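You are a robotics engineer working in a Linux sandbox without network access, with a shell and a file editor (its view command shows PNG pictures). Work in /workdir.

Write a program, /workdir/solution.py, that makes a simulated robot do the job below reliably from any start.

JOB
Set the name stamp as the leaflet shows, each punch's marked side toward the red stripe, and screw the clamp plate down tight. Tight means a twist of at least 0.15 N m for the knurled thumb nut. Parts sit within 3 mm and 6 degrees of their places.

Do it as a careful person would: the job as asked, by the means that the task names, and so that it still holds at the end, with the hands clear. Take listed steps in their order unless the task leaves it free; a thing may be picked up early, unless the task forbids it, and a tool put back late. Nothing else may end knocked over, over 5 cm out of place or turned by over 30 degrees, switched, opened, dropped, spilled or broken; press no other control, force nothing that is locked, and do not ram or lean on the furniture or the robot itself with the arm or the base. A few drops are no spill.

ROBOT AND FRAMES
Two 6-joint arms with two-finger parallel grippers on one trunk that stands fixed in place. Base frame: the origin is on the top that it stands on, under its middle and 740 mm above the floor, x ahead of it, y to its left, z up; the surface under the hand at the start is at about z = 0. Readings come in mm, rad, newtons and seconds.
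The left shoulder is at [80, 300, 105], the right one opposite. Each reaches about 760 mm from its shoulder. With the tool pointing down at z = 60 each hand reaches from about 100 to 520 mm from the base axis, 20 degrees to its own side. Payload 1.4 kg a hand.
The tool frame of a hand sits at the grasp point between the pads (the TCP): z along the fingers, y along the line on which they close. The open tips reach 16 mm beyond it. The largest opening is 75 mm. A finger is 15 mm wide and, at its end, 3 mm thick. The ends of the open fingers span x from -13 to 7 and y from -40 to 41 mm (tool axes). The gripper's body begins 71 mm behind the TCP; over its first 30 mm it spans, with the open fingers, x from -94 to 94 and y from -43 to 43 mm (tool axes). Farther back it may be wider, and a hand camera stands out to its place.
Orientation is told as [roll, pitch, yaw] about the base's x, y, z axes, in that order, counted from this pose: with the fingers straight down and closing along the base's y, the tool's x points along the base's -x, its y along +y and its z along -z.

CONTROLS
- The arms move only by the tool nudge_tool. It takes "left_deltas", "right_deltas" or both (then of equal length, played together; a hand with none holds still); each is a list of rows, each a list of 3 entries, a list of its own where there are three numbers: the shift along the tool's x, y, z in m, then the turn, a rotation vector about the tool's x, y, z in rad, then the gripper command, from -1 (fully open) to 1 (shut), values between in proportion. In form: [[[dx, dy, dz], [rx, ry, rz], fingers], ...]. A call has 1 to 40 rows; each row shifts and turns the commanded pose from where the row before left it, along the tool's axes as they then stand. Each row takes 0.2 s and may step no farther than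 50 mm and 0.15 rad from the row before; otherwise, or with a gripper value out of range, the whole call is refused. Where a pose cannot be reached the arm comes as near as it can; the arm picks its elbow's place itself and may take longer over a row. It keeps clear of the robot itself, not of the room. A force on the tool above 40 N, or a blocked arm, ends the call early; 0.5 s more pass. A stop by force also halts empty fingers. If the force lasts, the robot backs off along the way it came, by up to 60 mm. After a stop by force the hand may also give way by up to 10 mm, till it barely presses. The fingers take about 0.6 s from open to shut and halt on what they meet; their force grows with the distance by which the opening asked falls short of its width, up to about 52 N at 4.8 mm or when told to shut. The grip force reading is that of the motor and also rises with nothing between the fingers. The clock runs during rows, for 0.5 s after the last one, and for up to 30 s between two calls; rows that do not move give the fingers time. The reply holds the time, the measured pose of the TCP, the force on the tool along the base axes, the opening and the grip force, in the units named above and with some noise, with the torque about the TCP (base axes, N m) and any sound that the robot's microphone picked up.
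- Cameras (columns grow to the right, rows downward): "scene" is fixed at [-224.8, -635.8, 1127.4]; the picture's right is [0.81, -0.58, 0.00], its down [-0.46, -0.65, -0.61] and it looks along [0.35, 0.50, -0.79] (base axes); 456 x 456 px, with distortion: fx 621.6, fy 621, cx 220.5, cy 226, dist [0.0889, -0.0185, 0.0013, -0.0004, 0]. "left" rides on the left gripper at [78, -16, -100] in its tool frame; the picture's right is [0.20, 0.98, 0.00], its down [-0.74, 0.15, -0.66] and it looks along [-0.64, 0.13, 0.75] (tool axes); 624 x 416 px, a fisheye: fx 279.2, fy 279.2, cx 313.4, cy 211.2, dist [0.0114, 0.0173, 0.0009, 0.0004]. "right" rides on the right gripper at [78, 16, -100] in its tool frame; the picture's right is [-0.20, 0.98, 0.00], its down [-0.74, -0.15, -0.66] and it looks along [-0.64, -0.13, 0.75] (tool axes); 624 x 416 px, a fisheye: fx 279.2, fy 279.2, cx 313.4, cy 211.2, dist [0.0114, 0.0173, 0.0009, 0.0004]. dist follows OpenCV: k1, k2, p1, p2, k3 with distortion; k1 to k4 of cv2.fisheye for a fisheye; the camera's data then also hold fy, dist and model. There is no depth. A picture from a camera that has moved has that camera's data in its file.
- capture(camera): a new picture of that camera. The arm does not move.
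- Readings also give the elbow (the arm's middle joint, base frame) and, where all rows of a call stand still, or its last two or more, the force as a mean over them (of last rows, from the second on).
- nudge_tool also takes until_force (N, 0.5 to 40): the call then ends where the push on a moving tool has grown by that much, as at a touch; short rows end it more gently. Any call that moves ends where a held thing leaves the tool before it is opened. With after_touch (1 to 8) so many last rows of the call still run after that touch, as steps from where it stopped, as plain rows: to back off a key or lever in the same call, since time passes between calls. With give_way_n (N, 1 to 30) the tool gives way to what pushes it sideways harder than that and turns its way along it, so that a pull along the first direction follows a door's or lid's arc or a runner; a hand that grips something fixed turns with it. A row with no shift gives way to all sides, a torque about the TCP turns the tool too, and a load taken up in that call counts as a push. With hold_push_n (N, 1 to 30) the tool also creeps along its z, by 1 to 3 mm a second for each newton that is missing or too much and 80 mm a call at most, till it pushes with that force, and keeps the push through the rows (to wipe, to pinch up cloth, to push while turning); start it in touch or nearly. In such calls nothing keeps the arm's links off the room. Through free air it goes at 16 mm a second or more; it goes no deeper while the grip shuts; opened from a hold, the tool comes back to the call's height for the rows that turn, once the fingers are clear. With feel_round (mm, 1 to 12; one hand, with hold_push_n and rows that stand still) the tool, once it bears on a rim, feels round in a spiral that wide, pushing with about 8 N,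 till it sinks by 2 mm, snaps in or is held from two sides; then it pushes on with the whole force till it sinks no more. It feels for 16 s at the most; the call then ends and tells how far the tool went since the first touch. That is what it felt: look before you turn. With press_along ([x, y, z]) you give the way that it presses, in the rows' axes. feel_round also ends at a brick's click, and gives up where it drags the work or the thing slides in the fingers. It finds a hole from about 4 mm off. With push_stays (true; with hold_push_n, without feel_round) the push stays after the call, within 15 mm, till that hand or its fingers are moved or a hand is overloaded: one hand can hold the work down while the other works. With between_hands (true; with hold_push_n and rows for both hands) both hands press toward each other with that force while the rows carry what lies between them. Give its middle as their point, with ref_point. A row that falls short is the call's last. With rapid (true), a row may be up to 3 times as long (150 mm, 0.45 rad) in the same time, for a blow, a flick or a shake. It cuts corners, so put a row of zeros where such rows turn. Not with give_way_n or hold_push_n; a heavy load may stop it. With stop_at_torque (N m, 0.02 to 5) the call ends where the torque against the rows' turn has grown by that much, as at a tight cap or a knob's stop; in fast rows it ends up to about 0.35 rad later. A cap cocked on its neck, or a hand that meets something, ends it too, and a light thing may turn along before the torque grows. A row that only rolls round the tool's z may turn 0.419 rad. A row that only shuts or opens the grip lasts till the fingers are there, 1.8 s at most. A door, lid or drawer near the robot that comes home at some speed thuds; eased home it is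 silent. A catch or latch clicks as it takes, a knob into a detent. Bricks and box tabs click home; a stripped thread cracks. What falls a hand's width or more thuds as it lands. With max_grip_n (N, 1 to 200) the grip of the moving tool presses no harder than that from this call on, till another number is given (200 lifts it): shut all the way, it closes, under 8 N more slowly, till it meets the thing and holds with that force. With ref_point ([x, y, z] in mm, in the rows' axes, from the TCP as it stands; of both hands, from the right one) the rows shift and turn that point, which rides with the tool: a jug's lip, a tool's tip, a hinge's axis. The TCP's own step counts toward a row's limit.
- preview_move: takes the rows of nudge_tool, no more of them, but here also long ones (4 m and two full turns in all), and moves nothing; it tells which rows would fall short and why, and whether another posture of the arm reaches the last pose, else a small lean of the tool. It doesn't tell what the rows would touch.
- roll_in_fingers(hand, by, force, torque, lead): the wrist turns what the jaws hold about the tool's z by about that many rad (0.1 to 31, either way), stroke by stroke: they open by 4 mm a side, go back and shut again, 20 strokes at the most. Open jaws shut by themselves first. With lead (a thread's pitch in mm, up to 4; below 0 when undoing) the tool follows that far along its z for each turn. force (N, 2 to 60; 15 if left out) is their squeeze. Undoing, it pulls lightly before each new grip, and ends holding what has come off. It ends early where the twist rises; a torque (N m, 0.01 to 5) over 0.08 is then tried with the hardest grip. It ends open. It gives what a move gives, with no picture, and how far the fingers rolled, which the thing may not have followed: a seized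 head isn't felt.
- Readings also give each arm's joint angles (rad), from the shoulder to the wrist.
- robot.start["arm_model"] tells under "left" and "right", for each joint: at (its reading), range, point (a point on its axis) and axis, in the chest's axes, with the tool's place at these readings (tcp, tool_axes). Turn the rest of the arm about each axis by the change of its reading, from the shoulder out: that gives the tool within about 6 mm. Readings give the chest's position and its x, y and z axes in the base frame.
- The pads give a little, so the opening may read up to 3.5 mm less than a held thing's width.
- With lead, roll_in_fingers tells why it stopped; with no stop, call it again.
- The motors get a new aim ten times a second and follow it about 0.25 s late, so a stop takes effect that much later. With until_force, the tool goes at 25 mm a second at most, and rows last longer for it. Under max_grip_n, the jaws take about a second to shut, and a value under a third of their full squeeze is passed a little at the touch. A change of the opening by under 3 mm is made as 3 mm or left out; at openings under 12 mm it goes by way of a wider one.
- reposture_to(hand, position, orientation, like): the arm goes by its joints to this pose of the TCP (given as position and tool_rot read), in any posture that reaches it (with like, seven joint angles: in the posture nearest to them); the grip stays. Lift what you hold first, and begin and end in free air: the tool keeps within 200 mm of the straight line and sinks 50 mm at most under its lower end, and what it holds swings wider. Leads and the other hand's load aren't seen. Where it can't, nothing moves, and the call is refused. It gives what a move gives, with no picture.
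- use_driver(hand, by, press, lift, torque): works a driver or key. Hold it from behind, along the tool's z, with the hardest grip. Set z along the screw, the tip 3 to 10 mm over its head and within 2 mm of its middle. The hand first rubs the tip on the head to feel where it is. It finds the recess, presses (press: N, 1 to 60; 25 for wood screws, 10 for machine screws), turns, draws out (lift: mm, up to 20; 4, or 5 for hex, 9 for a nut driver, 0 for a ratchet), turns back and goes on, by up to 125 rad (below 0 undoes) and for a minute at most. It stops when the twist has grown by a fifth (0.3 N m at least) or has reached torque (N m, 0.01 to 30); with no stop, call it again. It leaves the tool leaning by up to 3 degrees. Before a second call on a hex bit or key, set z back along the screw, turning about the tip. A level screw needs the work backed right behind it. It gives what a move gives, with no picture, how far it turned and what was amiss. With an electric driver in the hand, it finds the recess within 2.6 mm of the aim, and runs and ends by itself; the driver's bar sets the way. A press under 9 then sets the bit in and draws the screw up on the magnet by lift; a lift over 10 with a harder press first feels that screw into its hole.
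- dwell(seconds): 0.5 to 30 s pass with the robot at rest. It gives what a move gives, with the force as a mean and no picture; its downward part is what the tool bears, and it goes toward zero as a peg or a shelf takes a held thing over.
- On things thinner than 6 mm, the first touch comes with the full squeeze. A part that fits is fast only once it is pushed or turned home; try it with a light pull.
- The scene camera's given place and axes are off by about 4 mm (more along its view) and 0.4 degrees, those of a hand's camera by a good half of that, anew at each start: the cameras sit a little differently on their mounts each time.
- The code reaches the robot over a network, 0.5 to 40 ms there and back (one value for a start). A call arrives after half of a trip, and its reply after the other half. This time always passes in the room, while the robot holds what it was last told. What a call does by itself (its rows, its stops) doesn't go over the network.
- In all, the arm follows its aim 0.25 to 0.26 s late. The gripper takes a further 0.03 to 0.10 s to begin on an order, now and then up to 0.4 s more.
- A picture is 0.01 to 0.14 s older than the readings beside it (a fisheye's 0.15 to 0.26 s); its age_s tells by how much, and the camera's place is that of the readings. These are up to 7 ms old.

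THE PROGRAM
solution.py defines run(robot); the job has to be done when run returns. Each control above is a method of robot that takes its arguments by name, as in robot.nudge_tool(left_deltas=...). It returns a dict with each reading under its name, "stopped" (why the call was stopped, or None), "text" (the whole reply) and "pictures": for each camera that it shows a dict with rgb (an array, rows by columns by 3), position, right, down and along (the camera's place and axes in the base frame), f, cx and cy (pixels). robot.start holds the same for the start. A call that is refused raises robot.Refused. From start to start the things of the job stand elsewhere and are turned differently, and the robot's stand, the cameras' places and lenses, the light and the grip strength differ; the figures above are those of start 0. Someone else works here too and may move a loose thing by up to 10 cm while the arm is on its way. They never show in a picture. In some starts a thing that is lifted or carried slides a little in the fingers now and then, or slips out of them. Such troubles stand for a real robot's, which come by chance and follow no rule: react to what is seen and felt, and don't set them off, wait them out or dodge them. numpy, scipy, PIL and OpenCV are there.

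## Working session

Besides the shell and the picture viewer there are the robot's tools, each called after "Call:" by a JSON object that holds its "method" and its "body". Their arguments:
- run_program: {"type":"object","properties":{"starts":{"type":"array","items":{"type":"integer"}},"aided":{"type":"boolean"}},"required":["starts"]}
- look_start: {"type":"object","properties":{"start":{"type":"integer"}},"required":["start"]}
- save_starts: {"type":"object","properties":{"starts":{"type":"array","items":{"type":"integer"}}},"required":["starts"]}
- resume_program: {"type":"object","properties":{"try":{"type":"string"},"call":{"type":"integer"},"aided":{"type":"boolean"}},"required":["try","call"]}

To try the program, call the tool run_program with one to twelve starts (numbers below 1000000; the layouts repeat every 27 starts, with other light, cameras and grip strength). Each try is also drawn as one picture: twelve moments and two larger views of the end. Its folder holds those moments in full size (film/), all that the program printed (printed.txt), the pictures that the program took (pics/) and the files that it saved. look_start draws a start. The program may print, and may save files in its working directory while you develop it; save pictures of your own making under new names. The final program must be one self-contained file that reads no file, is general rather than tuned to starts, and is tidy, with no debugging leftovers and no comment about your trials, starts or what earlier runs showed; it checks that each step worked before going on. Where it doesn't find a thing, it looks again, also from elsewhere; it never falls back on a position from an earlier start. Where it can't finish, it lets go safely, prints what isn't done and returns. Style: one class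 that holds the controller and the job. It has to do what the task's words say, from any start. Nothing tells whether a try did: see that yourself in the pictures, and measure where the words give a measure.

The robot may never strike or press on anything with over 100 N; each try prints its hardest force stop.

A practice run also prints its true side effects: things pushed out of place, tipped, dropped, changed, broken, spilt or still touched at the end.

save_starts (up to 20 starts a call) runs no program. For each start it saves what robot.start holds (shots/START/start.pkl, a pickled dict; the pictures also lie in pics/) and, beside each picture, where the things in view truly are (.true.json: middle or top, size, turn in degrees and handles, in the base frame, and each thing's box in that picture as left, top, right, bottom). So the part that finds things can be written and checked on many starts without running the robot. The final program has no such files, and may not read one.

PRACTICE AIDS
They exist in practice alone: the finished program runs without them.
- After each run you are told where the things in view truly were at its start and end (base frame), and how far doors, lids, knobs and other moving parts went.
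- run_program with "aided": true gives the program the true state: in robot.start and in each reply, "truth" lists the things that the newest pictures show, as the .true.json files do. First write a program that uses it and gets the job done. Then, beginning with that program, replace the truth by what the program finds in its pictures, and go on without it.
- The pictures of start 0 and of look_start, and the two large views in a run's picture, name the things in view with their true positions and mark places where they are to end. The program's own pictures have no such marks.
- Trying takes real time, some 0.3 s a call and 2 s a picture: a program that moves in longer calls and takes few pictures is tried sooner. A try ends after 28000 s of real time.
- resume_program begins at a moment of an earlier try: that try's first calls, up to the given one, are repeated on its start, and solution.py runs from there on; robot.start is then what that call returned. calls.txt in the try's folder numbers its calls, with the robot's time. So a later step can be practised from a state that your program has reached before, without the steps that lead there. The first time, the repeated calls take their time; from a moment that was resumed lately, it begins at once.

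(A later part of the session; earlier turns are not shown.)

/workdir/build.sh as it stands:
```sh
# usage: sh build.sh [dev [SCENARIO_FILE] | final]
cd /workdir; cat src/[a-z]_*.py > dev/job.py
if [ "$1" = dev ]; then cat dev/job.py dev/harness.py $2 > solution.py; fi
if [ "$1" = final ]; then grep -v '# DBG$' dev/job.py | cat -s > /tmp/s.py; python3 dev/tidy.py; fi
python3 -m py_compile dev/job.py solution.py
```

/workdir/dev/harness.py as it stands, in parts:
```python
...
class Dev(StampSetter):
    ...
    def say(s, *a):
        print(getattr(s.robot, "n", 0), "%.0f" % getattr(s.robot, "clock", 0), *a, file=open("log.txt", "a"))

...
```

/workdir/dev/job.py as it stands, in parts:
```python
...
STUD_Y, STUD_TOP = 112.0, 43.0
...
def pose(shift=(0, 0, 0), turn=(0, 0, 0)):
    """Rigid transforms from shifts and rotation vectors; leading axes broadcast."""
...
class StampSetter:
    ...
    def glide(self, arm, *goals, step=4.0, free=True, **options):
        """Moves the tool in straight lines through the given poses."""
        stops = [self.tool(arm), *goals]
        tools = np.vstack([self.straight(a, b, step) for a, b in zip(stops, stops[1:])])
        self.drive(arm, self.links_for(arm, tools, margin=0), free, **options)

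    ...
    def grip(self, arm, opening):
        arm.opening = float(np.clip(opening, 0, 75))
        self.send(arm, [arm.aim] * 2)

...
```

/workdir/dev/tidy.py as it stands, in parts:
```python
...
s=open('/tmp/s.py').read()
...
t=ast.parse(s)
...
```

```bash
cd /workdir && d=$(ls -d runs/* | tail -1); echo $d; cut -c1-230 $d/log.txt | head -60
```

```text
runs/045_start207
450 0 == the clamp plate real 564 cpu 1 MB 100
454 859    measure letter I [ 0.36 -0.44  0.    0.    0.    0.1 ] 0.98
454 859    measure letter A [-0.36 -0.51  0.    0.    0.   -0.42] 0.98
454 859    measure letter R [-0.1  -0.17  0.    0.    0.    1.36] 0.97
454 859    measure letter A [-0.02 -0.4   0.    0.    0.    0.79] 0.98
454 859    measure letter H [0.33 0.11 0.   0.   0.   0.63] 0.97
454 859    measure letter A [ 0.01 -0.24  0.    0.    0.   -0.56] 0.97
454 859    measure letter B [ 0.24 -0.37  0.    0.    0.    1.59] 0.96
454 859    measure letter S [ 0.29 -0.08  0.    0.    0.    0.68] 0.98
454 859    measure letter S [ 0.2  -0.21  0.    0.    0.   -0.09] 0.97
454 859    measure letter S [ 0.1   0.04  0.    0.    0.   -1.23] 0.96
454 859    measure letter V [ 0.12 -0.27  0.    0.    0.   -1.04] 0.98
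454 859    measure letter R [ 0.26 -0.16  0.    0.    0.    1.19] 0.98
454 859    measure letter D [ 0.32 -0.27  0.    0.    0.    0.03] 0.98
454 859   plan plate [-85.   0.] 0.5 direct left 15.0 0.0
458 875    measure plate [-0.    0.07  0.    0.    0.   -0.02] 0.96
460 879    at grasp [-0.32  0.34  0.67 -0.02 -0.14 -0.21]
461 880    holds 55.5 [-0.3   0.53  0.76  0.05 -0.15 -0.05]
463 882    plate in hand [ 0.61 -1.09  0.54 -0.2  -0.08  0.13] 0.88 at [-115.59    0.45   24.73    0.24    0.13   -0.09]
465 885    plate in hand [-0.01  0.03  0.08  0.   -0.06 -0.  ] 0.89 at [ 0.63  2.62 25.19  0.25 -0.02  0.45]
472 897    plate in hand [-0.14  0.15  0.25 -0.17  0.03  0.07] 0.83 at [-0.68  0.46  6.2   0.19  0.63 -0.09]
474 899    plate in hand [-0.08  0.1   0.18  0.03  0.09 -0.01] 0.75 at [-0.65  0.29  5.15 -0.26 -0.19  0.22]
477 902 SABOTAGE rejected
477 902 TROUBLE the clamp plate the plate does not lie on the holder
477 902 == the clamp plate real 610 cpu 5 MB 172
501 944   find plate 3 [-209.    302.     19.4     0.      0.     -1.99] [-213.07  300.46  -18.19   -0.02  -39.3    -0.66] [0.31 0.28 0.22 0.23 0.3  0.29 0.08 0.06 0.21 0.23 0.08 0.09 0.07 0.07 0.1  0.1  0.07 0.06 0.07 0.11 0.11 0
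501 944    laid 3 [ 0.02  0.27  0.09  0.31 -0.04  0.4 ] 0.96 0.7
501 944 == the left nut real 650 cpu 11 MB 260
501 944   plan nut [ 18. 229.] 4.3 direct left 0.0 0.0
504 954    measure outline nut None [-0.44  0.11  0.    0.    0.   -0.  ] 0.7
506 959    at grasp [ 0.14 -0.32 -0.37 -0.03 -0.04  0.26]
507 960    holds 24.7 [ 0.21 -0.23  0.21 -0.02 -0.03  0.04]
515 976    over stud [ 0.4  -0.32 46.2 ]
516 977    on stud [ 0.94  1.44 43.26]
517 985    turned [ 0.92 -1.04 39.76]
518 986    pulled [ 1.86 -0.28 40.05] 24.7
526 1002    regrip 40.3 [ 0.73  0.48 39.37]
528 1006    stroke 4.12 [-0.23  0.47 38.24] [-0.2, -0.14, 0.11] 24.7
531 1012    regrip 39.5 [-0.15  0.27 39.66]
533 1016    stroke 4.12 [ 0.1  -0.02 38.1 ] [-0.17, -0.15, 0.07] 24.3
536 1021    regrip 38.7 [ 0.17 -0.86 39.7 ]
538 1027    stroke 4.12 [ 0.08  0.07 38.5 ] [-0.14, -0.2, 0.09] 24.3
541 1032    regrip 37.8 [ 0.72 -0.33 38.14]
543 1036    stroke 4.12 [-0.28  0.79 36.67] [-0.11, -0.15, 0.09] 24.7
549 1044    regrip 37.0 [-0.48  0.32 35.76]
551 1050    stroke 4.13 [ 0.23  0.07 34.17] [-0.12, -0.24, 0.09] 25.1
555 1056    regrip 36.2 [ 0.73 -1.45 36.49]
557 1060    stroke 4.12 [-0.18  0.44 35.44] [-0.24, -0.27, 0.09] 24.7
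560 1065    regrip 35.4 [ 0.19 -0.64 35.67]
562 1072    stroke 4.13 [-0.15  0.36 34.01] [-0.1, -0.19, 0.13] 24.7
565 1077    regrip 34.6 [-0.06 -0.69 35.06]
567 1083    stroke 4.13 [ 0.54 -0.07 33.25] [-0.11, -0.2, 0.07] 24.7
570 1088    regrip 33.7 [ 0.71 -1.18 34.48]
572 1093   !! stopped in row 15 (left hand): the torque grew by the amount asked; the commanded pose is now the measured one
572 1093     stopped in row 15 (left hand): the torque grew by the amount asked; the commanded pose is now the measured one
572 1093    stroke 4.09 [-0.65  0.68 33.3 ] [0.07, 0.09, -0.29] 24.7
577 1099    regrip 33.5 [-0.75  0.26 32.2 ]
579 1102    twist 0.8 [-0.15, -0.27, 0.57]
579 1102    stroke 0.89 [-0.91 -0.12 32.25] [-0.15, -0.27, 0.57] 24.3
580 1103 == clearing the hands real 854 cpu 14 MB 281
```

```bash
cd /workdir && cat > dev/sc7.py <<'EOF'


class Sabotage(Dev):
    """drops the plate over the holder: first beside its place, then right over it"""
    drops = ((3.5, 5.0, 21), (0, 0, 19))

    def descend(s, arm, *goals, within, lever=30.0):
        out = super().descend(arm, *goals, within=within, lever=lever)
        if lever == STUD_Y and s.drops:
            (x, y, z), s.drops = s.drops[0], s.drops[1:]
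            s.glide(arm, pose((x, y, z - 23)) @ goals[-1], step=1.5)
            s.say("SABOTAGE drop", x, y, z)
            s.grip(arm, 75)
            s.troubles = 0
            raise RuntimeError("sabotage")
        return out

    def note_laid(s, views):
        out = super().note_laid(views)
        s.say("   note_laid", out, [(t["centre"], t["tilt"], t["foot_top_z"]) for t in s.robot.truth if "plate" in t["name"]])
        return out

    def open_steps(s):
        return [t for t in super().open_steps() if "nut" not in t[0]]


Scenario, LIMIT, RESUME = Sabotage, 1700, "/workdir/runs/040_start207/ck_14_450.pkl"
EOF
sh build.sh dev dev/sc7.py
```

```text
(no output)
```

Call:
{"method": "resume_program", "body": {"try": "040_start207", "call": 450, "aided": true}}

```text
start 207: the program ran to its end; ended at 1027 s after 96 calls; force stops 0; side effects: none; picture: runs/046_start207/film.png
truly, at the start (base frame, mm): letter punch middle [137.0, -28.0, 25.0], turned -22.0 degrees; letter punch middle [399.0, 230.0, 25.0], turned 77.0 degrees; letter punch middle [113.0, 15.0, 16.0], turned -3.0 degrees; letter punch middle [434.0, 149.0, 25.0], turned -32.0 degrees; letter punch middle [168.0, -299.0, 25.0], turned 52.0 degrees; letter punch middle [406.0, -11.0, 25.0], turned 77.0 degrees; letter punch middle [277.0, -348.0, 25.0], turned 169.0 degrees; letter punch middle [274.0, 366.0, 25.0], turned -114.0 degrees; letter punch middle [417.0, -86.0, 25.0], turned 49.0 degrees; letter punch middle [154.0, 252.0, 25.0], turned -76.0 degrees; letter punch middle [404.0, 192.0, 25.0], turned 115.0 degrees; letter punch middle [187.0, -155.0, 25.0], turned -20.0 degrees; letter punch middle [266.0, -143.0, 25.0], turned 45.0 degrees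; clamp plate middle [210.0, 0.0, 22.0], turned -90.0 degrees; knurled thumb nut middle [313.0, 229.0, 14.0], turned -97.0 degrees; knurled thumb nut middle [459.0, 20.0, 12.0], turned 57.0 degrees
truly, at the end (base frame, mm): letter punch middle [340.0, -66.0, 31.0], turned -90.0 degrees; letter punch middle [340.0, -47.0, 31.0], turned -90.0 degrees; letter punch middle [340.0, -28.0, 31.0], turned -90.0 degrees; letter punch middle [340.0, -9.0, 31.0], turned -90.0 degrees; letter punch middle [311.0, 1.0, 31.0], turned -90.0 degrees; letter punch middle [310.0, 38.0, 31.0], turned -91.0 degrees; letter punch middle [341.0, 48.0, 31.0], turned -90.0 degrees; letter punch middle [341.0, 10.0, 31.0], turned -90.0 degrees; letter punch middle [310.0, -38.0, 31.0], turned -90.0 degrees; letter punch middle [310.0, -19.0, 31.0], turned -90.0 degrees; letter punch middle [341.0, 67.0, 31.0], turned -90.0 degrees; letter punch middle [341.0, 29.0, 31.0], turned -90.0 degrees; letter punch middle [310.0, 19.0, 31.0], turned -90.0 degrees; clamp plate middle [326.0, 1.0, 30.0], turned -90.0 degrees; knurled thumb nut middle [313.0, 229.0, 14.0], turned -97.0 degrees; spare punch middle [276.0, -276.0, 25.0], turned -85.0 degrees
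Trouble with the clamp plate: sabotage.
Trouble with the clamp plate: sabotage.
```

```bash
cd /workdir && d=$(ls -d runs/* | tail -1); echo $d; grep -v "measure letter" $d/log.txt | cut -c1-200 | head -90
```

```text
runs/046_start207
450 0 == the clamp plate real 2 cpu 1 MB 101
454 859   plan plate [-85.   0.] 0.5 direct left 15.0 0.0
458 877    measure plate [-0.01 -0.04  0.    0.    0.    0.01] 0.96
461 882    at grasp [-0.88  0.73 -1.1  -0.2  -0.39  0.  ]
462 884    holds 55.5 [-0.33 -0.04 -1.08 -0.19 -0.27 -0.26]
464 886    plate in hand [ 0.16 -0.06 -0.61  0.01  0.02 -0.1 ] 0.86 at [-114.84    0.09   23.72    0.41    0.08   -0.06]
466 888    plate in hand [-0.04  0.09  0.12  0.02 -0.02 -0.02] 0.89 at [ 0.77  0.68 25.2   0.14  0.    0.32]
472 895 SABOTAGE drop 3.5 5.0 21
473 896 TROUBLE the clamp plate sabotage
473 896 == the clamp plate real 44 cpu 6 MB 173
476 900    plate in hand [-0.07 -0.41 -4.57 -0.8   0.16  0.22] 0.88 at [-117.77    2.07   19.27   -0.04    0.63    0.05]
478 904    put [ 0.31 -0.79  0.09]
501 948   find plate 3 [-86.    2.   19.4   0.    0.    0. ] [-84.53  -0.19  19.53   0.07   0.16   0.64] [0.98 0.45 0.46 0.43 0.43 0.85 0.98 0.98 0.46 0.43 0.85 0.85 0.98 0.98 0.27 0.25 0.85 0.85 0.17
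503 953   plan plate [-85.  -0.] 1.2 direct right 15.0 0.0
507 964    measure plate [-0.04 -0.67  0.   -0.    0.   -0.13] 0.96
509 968    at grasp [ 0.24 -0.47  0.31  0.18  0.17 -0.02]
510 970    holds 55.5 [ 0.28 -0.18  0.82  0.02  0.05  0.03]
512 972    plate in hand [ 0.54 -0.14 -0.31  0.19 -0.18  0.35] 0.86 at [-115.08   -2.79   24.68   -0.32    0.32    0.93]
514 974    plate in hand [-0.13 -0.23  0.43 -0.17 -0.01 -0.12] 0.81 at [ 3.88 -4.38 25.81 -0.66  0.21 -0.8 ]
519 980 SABOTAGE drop 0 0 19
520 981 TROUBLE the clamp plate sabotage
520 981 == the clamp plate real 114 cpu 14 MB 278
544 1020   find plate 3 [-209.   -301.     19.4     0.      0.      1.99] [-187.34 -295.91   -0.99  -12.4    -0.22  178.47] [0.08 0.27 0.24 0.24 0.31 0.08 0.08 0.09 0.23 0.24 0.09 0.07 0.06 0.1  0.07 
544 1020    laid 3 [ 0.18  0.24 -0.31  0.28  0.47 -0.18] 0.95 0.2
544 1020    note_laid True [([326.0, 1.0, 30.0], 0, [27.0, 33.0])]
544 1020 == clearing the hands real 148 cpu 19 MB 278
546 1027 END real 151 cpu 19
```

```bash
cd /workdir && sed -i 's/drops = ((3.5, 5.0, 21), (0, 0, 19))/drops = ((3.5, 5.0, 21), (0, 6, 21), (-2.5, 0, 21))/; s/            s.grip(arm, 75)/            s.grip(arm, 75); s.rise(arm); s.glide(arm, pose(25 * Z) @ s.tool(arm))/' dev/sc7.py && sh build.sh dev dev/sc7.py
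```

```text
(no output)
```

Call:
{"method": "resume_program", "body": {"try": "040_start207", "call": 450, "aided": true}}

```text
start 207: the program ran to its end; ended at 1118 s after 138 calls; force stops 0; side effects: none; picture: runs/047_start207/film.png
truly, at the start (base frame, mm): letter punch middle [137.0, -28.0, 25.0], turned -22.0 degrees; letter punch middle [399.0, 230.0, 25.0], turned 77.0 degrees; letter punch middle [113.0, 15.0, 16.0], turned -3.0 degrees; letter punch middle [434.0, 149.0, 25.0], turned -32.0 degrees; letter punch middle [168.0, -299.0, 25.0], turned 52.0 degrees; letter punch middle [406.0, -11.0, 25.0], turned 77.0 degrees; letter punch middle [277.0, -348.0, 25.0], turned 169.0 degrees; letter punch middle [274.0, 366.0, 25.0], turned -114.0 degrees; letter punch middle [417.0, -86.0, 25.0], turned 49.0 degrees; letter punch middle [154.0, 252.0, 25.0], turned -76.0 degrees; letter punch middle [404.0, 192.0, 25.0], turned 115.0 degrees; letter punch middle [187.0, -155.0, 25.0], turned -20.0 degrees; letter punch middle [266.0, -143.0, 25.0], turned 45.0 degrees; clamp plate middle [210.0, 0.0, 22.0], turned -90.0 degrees; knurled thumb nut middle [313.0, 229.0, 14.0], turned -97.0 degrees; knurled thumb nut middle [459.0, 20.0, 12.0], turned 57.0 degrees
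truly, at the end (base frame, mm): letter punch middle [340.0, -66.0, 31.0], turned -90.0 degrees; letter punch middle [340.0, -48.0, 31.0], turned -90.0 degrees; letter punch middle [340.0, -28.0, 31.0], turned -92.0 degrees; letter punch middle [340.0, -9.0, 31.0], turned -90.0 degrees; letter punch middle [310.0, 0.0, 31.0], turned -91.0 degrees; letter punch middle [310.0, 38.0, 31.0], turned -91.0 degrees; letter punch middle [340.0, 48.0, 31.0], turned -90.0 degrees; letter punch middle [340.0, 10.0, 31.0], turned -90.0 degrees; letter punch middle [310.0, -38.0, 31.0], turned -90.0 degrees; letter punch middle [310.0, -19.0, 31.0], turned -90.0 degrees; letter punch middle [340.0, 67.0, 31.0], turned -90.0 degrees; letter punch middle [340.0, 29.0, 31.0], turned -90.0 degrees; letter punch middle [310.0, 19.0, 31.0], turned -90.0 degrees; clamp plate middle [325.0, 0.0, 30.0], turned -90.0 degrees; knurled thumb nut middle [313.0, 229.0, 14.0], turned -97.0 degrees; knurled thumb nut middle [460.0, 20.0, 12.0], turned 55.0 degrees
Trouble with the clamp plate: sabotage.
Trouble with the clamp plate: sabotage.
```

```bash
cd /workdir && d=$(ls -d runs/* | tail -1); echo $d; grep -v "measure letter\|at grasp\|in hand" $d/log.txt | cut -c1-190 | head -90
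```

```text
runs/047_start207
450 0 == the clamp plate real 2 cpu 1 MB 101
454 859   plan plate [-85.   0.] 0.5 direct left 15.0 0.0
458 876    measure plate [-0.   -0.01  0.    0.    0.   -0.  ] 0.96
461 881    holds 55.5 [-1.13  0.04  0.36  0.16 -0.25 -0.05]
473 894 SABOTAGE drop 3.5 5.0 21
475 898 TROUBLE the clamp plate sabotage
475 898 == the clamp plate real 37 cpu 5 MB 173
486 914    view left sure 0.86 120 [-12.29   8.43  -5.75   1.82   1.16   0.76]
490 925    view left sure 0.93 111 [ 2.32  4.29  1.93  0.3  -0.48  0.07]
492 927    view left sure 1.00 135 [-13.8   -0.39  -0.97   1.28   1.19   0.22]
498 941    view left sure 0.96 96 [ 7.94  0.59 -5.13  0.17 -1.46  0.24]
500 943    view left sure 0.97 110 [-11.12   3.18   3.91   0.39   2.21   0.12]
500 943   find plate 3 [-212.   257.    19.4    0.     0.     0. ] [-188.72  259.73   14.38  -36.91   -0.88 -174.89] [0.04 0.05 0.23 0.24 0.05 0.04 0.05 0.08 0.06 0.07 0.07 0.04 0.07 0.06 0.
500 943    laid 3 [ 1.68 -0.06 -3.71  0.47  2.97 -0.07] 0.22 -2.8
500 943    note_laid False [([326.0, 5.0, 48.0], 1, [42.0, 54.0])]
500 943   find plate 2 [35.29  0.63 82.54 -1.29 -0.77 -0.17] [29.99 -0.7  47.53  2.81  1.58  1.39] [0.38 0.38 0.3  0.31 0.39 0.39 0.75 0.74 0.26 0.25 0.67 0.68 0.78 0.74 0.24 0.24 0.66 0.67 
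500 943   plan plate [30. -1.] 1.1 direct right 15.0 0.0
503 958    measure plate [ 0.95 -1.22  0.   -0.    0.   -0.53] 0.58
503 958    measure plate [ 1.69  5.6  -2.52 -3.58 -0.49 -1.71] 0.95
508 965    holds 55.5 [ 0.75  0.06 -0.22 -0.28  0.18  0.1 ]
513 973    put [ 0.32 -0.41  1.48]
537 1013   find plate 2 [-86.   -1.   19.4   0.    0.    0. ] [-84.09  -0.51  18.98   0.25  -0.45  -0.66] [0.98 0.98 0.59 0.55 0.84 0.84 0.98 0.98 0.98 0.84 0.84 0.84 0.98 0.98 0.98 0.84 0.8
541 1020   plan plate [-84.  -1.] 1.0 direct right 15.0 0.0
544 1028    measure plate [ 0.2   0.05 -0.    0.    0.    0.13] 0.96
547 1034    holds 55.5 [ 0.66  0.53  0.45 -0.05  0.05 -0.  ]
556 1044 SABOTAGE drop 0 6 21
559 1049 TROUBLE the clamp plate sabotage
559 1049 == the clamp plate real 185 cpu 31 MB 290
586 1106   find plate 3 [-209.   -301.     19.4     0.      0.      1.99] [-187.56 -295.17   -1.41  -12.45   -0.26  178.47] [0.09 0.27 0.24 0.24 0.31 0.11 0.05 0.06 0.23 0.24 0.06 0.05 0.07 
586 1106    laid 3 [-0.13 -0.22 -0.46  0.06  0.62  0.29] 0.93 -0.3
586 1106    note_laid True [([325.0, 0.0, 30.0], 0, [27.0, 33.0])]
586 1106 == clearing the hands real 250 cpu 41 MB 290
588 1118 END real 256 cpu 41
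```

```bash
cd /workdir && sh build.sh final && cp solution.py dev/final_048.py && cp -r src src_048 && diff dev/final_037.py solution.py; awk 'length>100' solution.py | wc -l; grep -n -i -E "truth|open\(|pickle|imwrite|\.save|self\.say|DBG|debug|aided" solution.py; python3 -m pyflakes solution.py 2>&1 | head
```

```text
2029 lines
707a708,716
>     def distinct(self, view, edges):
>         """Those edges of the laid plate that stand out: no punch hides them, and its outline does
>         not have the holder's like metal behind it."""
>         points, of_slots = edges[:, :3], edges[:, 10] > 0
>         punches = [solid for thing in self.things if thing.seat in SEATS
>                    for solid in self.boxes_of(thing)]
>         backed = self.hidden(view, 2 * points - view.pose[:3, 3], self.metal()[:1])
>         return edges[~self.hidden(view, points, punches) & (of_slots | ~backed)]
> 
988c997
<     def fit_plate(self, views, place, spread, reaches=(9, 3, 2)):
---
>     def fit_plate(self, views, place, spread, reaches=(9, 3, 2), laid=False):
992c1001,1003
<             fit = self.align(view, self.plate_edges(place), place, doubt, reaches)
---
>             edges = self.plate_edges(place)
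>             edges = self.distinct(view, edges) if laid else edges
>             fit = self.align(view, edges, place, doubt, reaches)
996a1008,1022
>     def higher_end(self, place):
>         """How far the higher end of a plate in this pose is above the holder."""
>         return moved(inv(self.holder) @ place, [-STUD_Y * Y, STUD_Y * Y])[:, 2].max() - HOLDER_TOP
> 
>     def note_laid(self, views):
>         """Tells whether pictures show the plate down on the set punches, and notes it if so."""
>         if sum(thing.seat in SEATS for thing in self.things) < len(SEATS):
>             return False
>         goal = self.holder @ pose(HOLDER_TOP * Z)
>         place, match = self.fit_plate(views, goal, (0.5, 0.5, 4, 0.02, 0.03, 0.005), laid=True)
>         if match < 0.7 or not -1.5 < self.higher_end(place) < 5:
>             return False
>         self.plate.pose, self.plate.seat, self.plate_is_landmark = goal, "holder", True
>         return True
> 
1178a1205,1216
>     def note_plate_near(self, rough):
>         """Tells whether the plate lies near a pose, level or tilted, and notes it if so."""
>         views, fits = self.close_views(rough[:3, 3]), []
>         for height, turn, tilt in grid((MAT_TOP, REST_TOP, 30, 45), (0, np.pi), (-0.35, 0, 0.35)):
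>             place = pose((*rough[:2, 3], height), (heading(rough) + turn) * Z) @ turned(Y, tilt)
>             place, _ = self.fit_plate(views, place, (6, 6, 6, 0.15, 0.08, 0.05), (18, 10, 5))
>             fits.append(self.fit_plate(views, place, (2, 2, 2, 0.05, 0.02, 0.02), (5, 3, 2)))
>         place, match = max(fits, key=lambda fit: fit[1])
>         if match > 0.65:
>             self.plate.pose, self.plate.askew = place, False
>         return match > 0.65
> 
1180c1218,1219
<         """Finds the plate as a long grey patch, or else where it was last, or on the holder."""
---
>         """Finds the plate as a long grey patch in the open, or else laid in its place, or else
>         askew where it was last or on the holder."""
1187,1198c1226,1228
<         lies = grid((MAT_TOP, REST_TOP, 30, 45), (0, np.pi), (-0.35, 0, 0.35))
<         for rough in (patch, self.plate.pose, self.holder):
<             views, fits = self.close_views(rough[:3, 3]), []
<             for height, turn, tilt in lies:
<                 place = pose((*rough[:2, 3], height), (heading(rough) + turn) * Z) @ turned(Y, tilt)
<                 place, _ = self.fit_plate(views, place, (6, 6, 6, 0.15, 0.08, 0.05), (18, 10, 5))
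<                 fits.append(self.fit_plate(views, place, (2, 2, 2, 0.05, 0.02, 0.02), (5, 3, 2)))
<             place, match = max(fits, key=lambda fit: fit[1])
<             if match > 0.65:
<                 self.plate.pose, self.plate.askew = place, False
<                 return
<         raise RuntimeError("the plate is not found")
---
>         if not (self.note_plate_near(patch) or self.note_laid(self.close_views(self.holder[:3, 3]))
>                 or self.note_plate_near(self.plate.pose) or self.note_plate_near(self.holder)):
>             raise RuntimeError("the plate is not found")
1532c1562,1563
<         self.plate_is_landmark &= thing is not self.plate
---
>         if thing is self.plate:
>             thing.seat, self.plate_is_landmark = None, False
1578c1609
<             self.plate_is_landmark = False
---
>             thing.seat, self.plate_is_landmark = None, False
1816a1848,1849
>         if self.plate.seat:
>             return
1826,1828d1858
<         def higher_end(place):
<             return moved(inv(goal) @ place, [-STUD_Y * Y, STUD_Y * Y])[:, 2].max()
< 
1832c1862
<             return higher_end(plate.pose)
---
>             return self.higher_end(plate.pose)
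1849,1850c1879
<         place, match = self.fit_plate([self.look(arm)], goal, (0.5, 0.5, 4, 0.02, 0.03, 0.005))
<         if match < 0.5 or higher_end(place) > 8:
---
>         if not self.note_laid([self.look(arm)]):
1852d1880
<         plate.seat, self.plate_is_landmark = "holder", True
0
python3.13: No module named pyflakes
```

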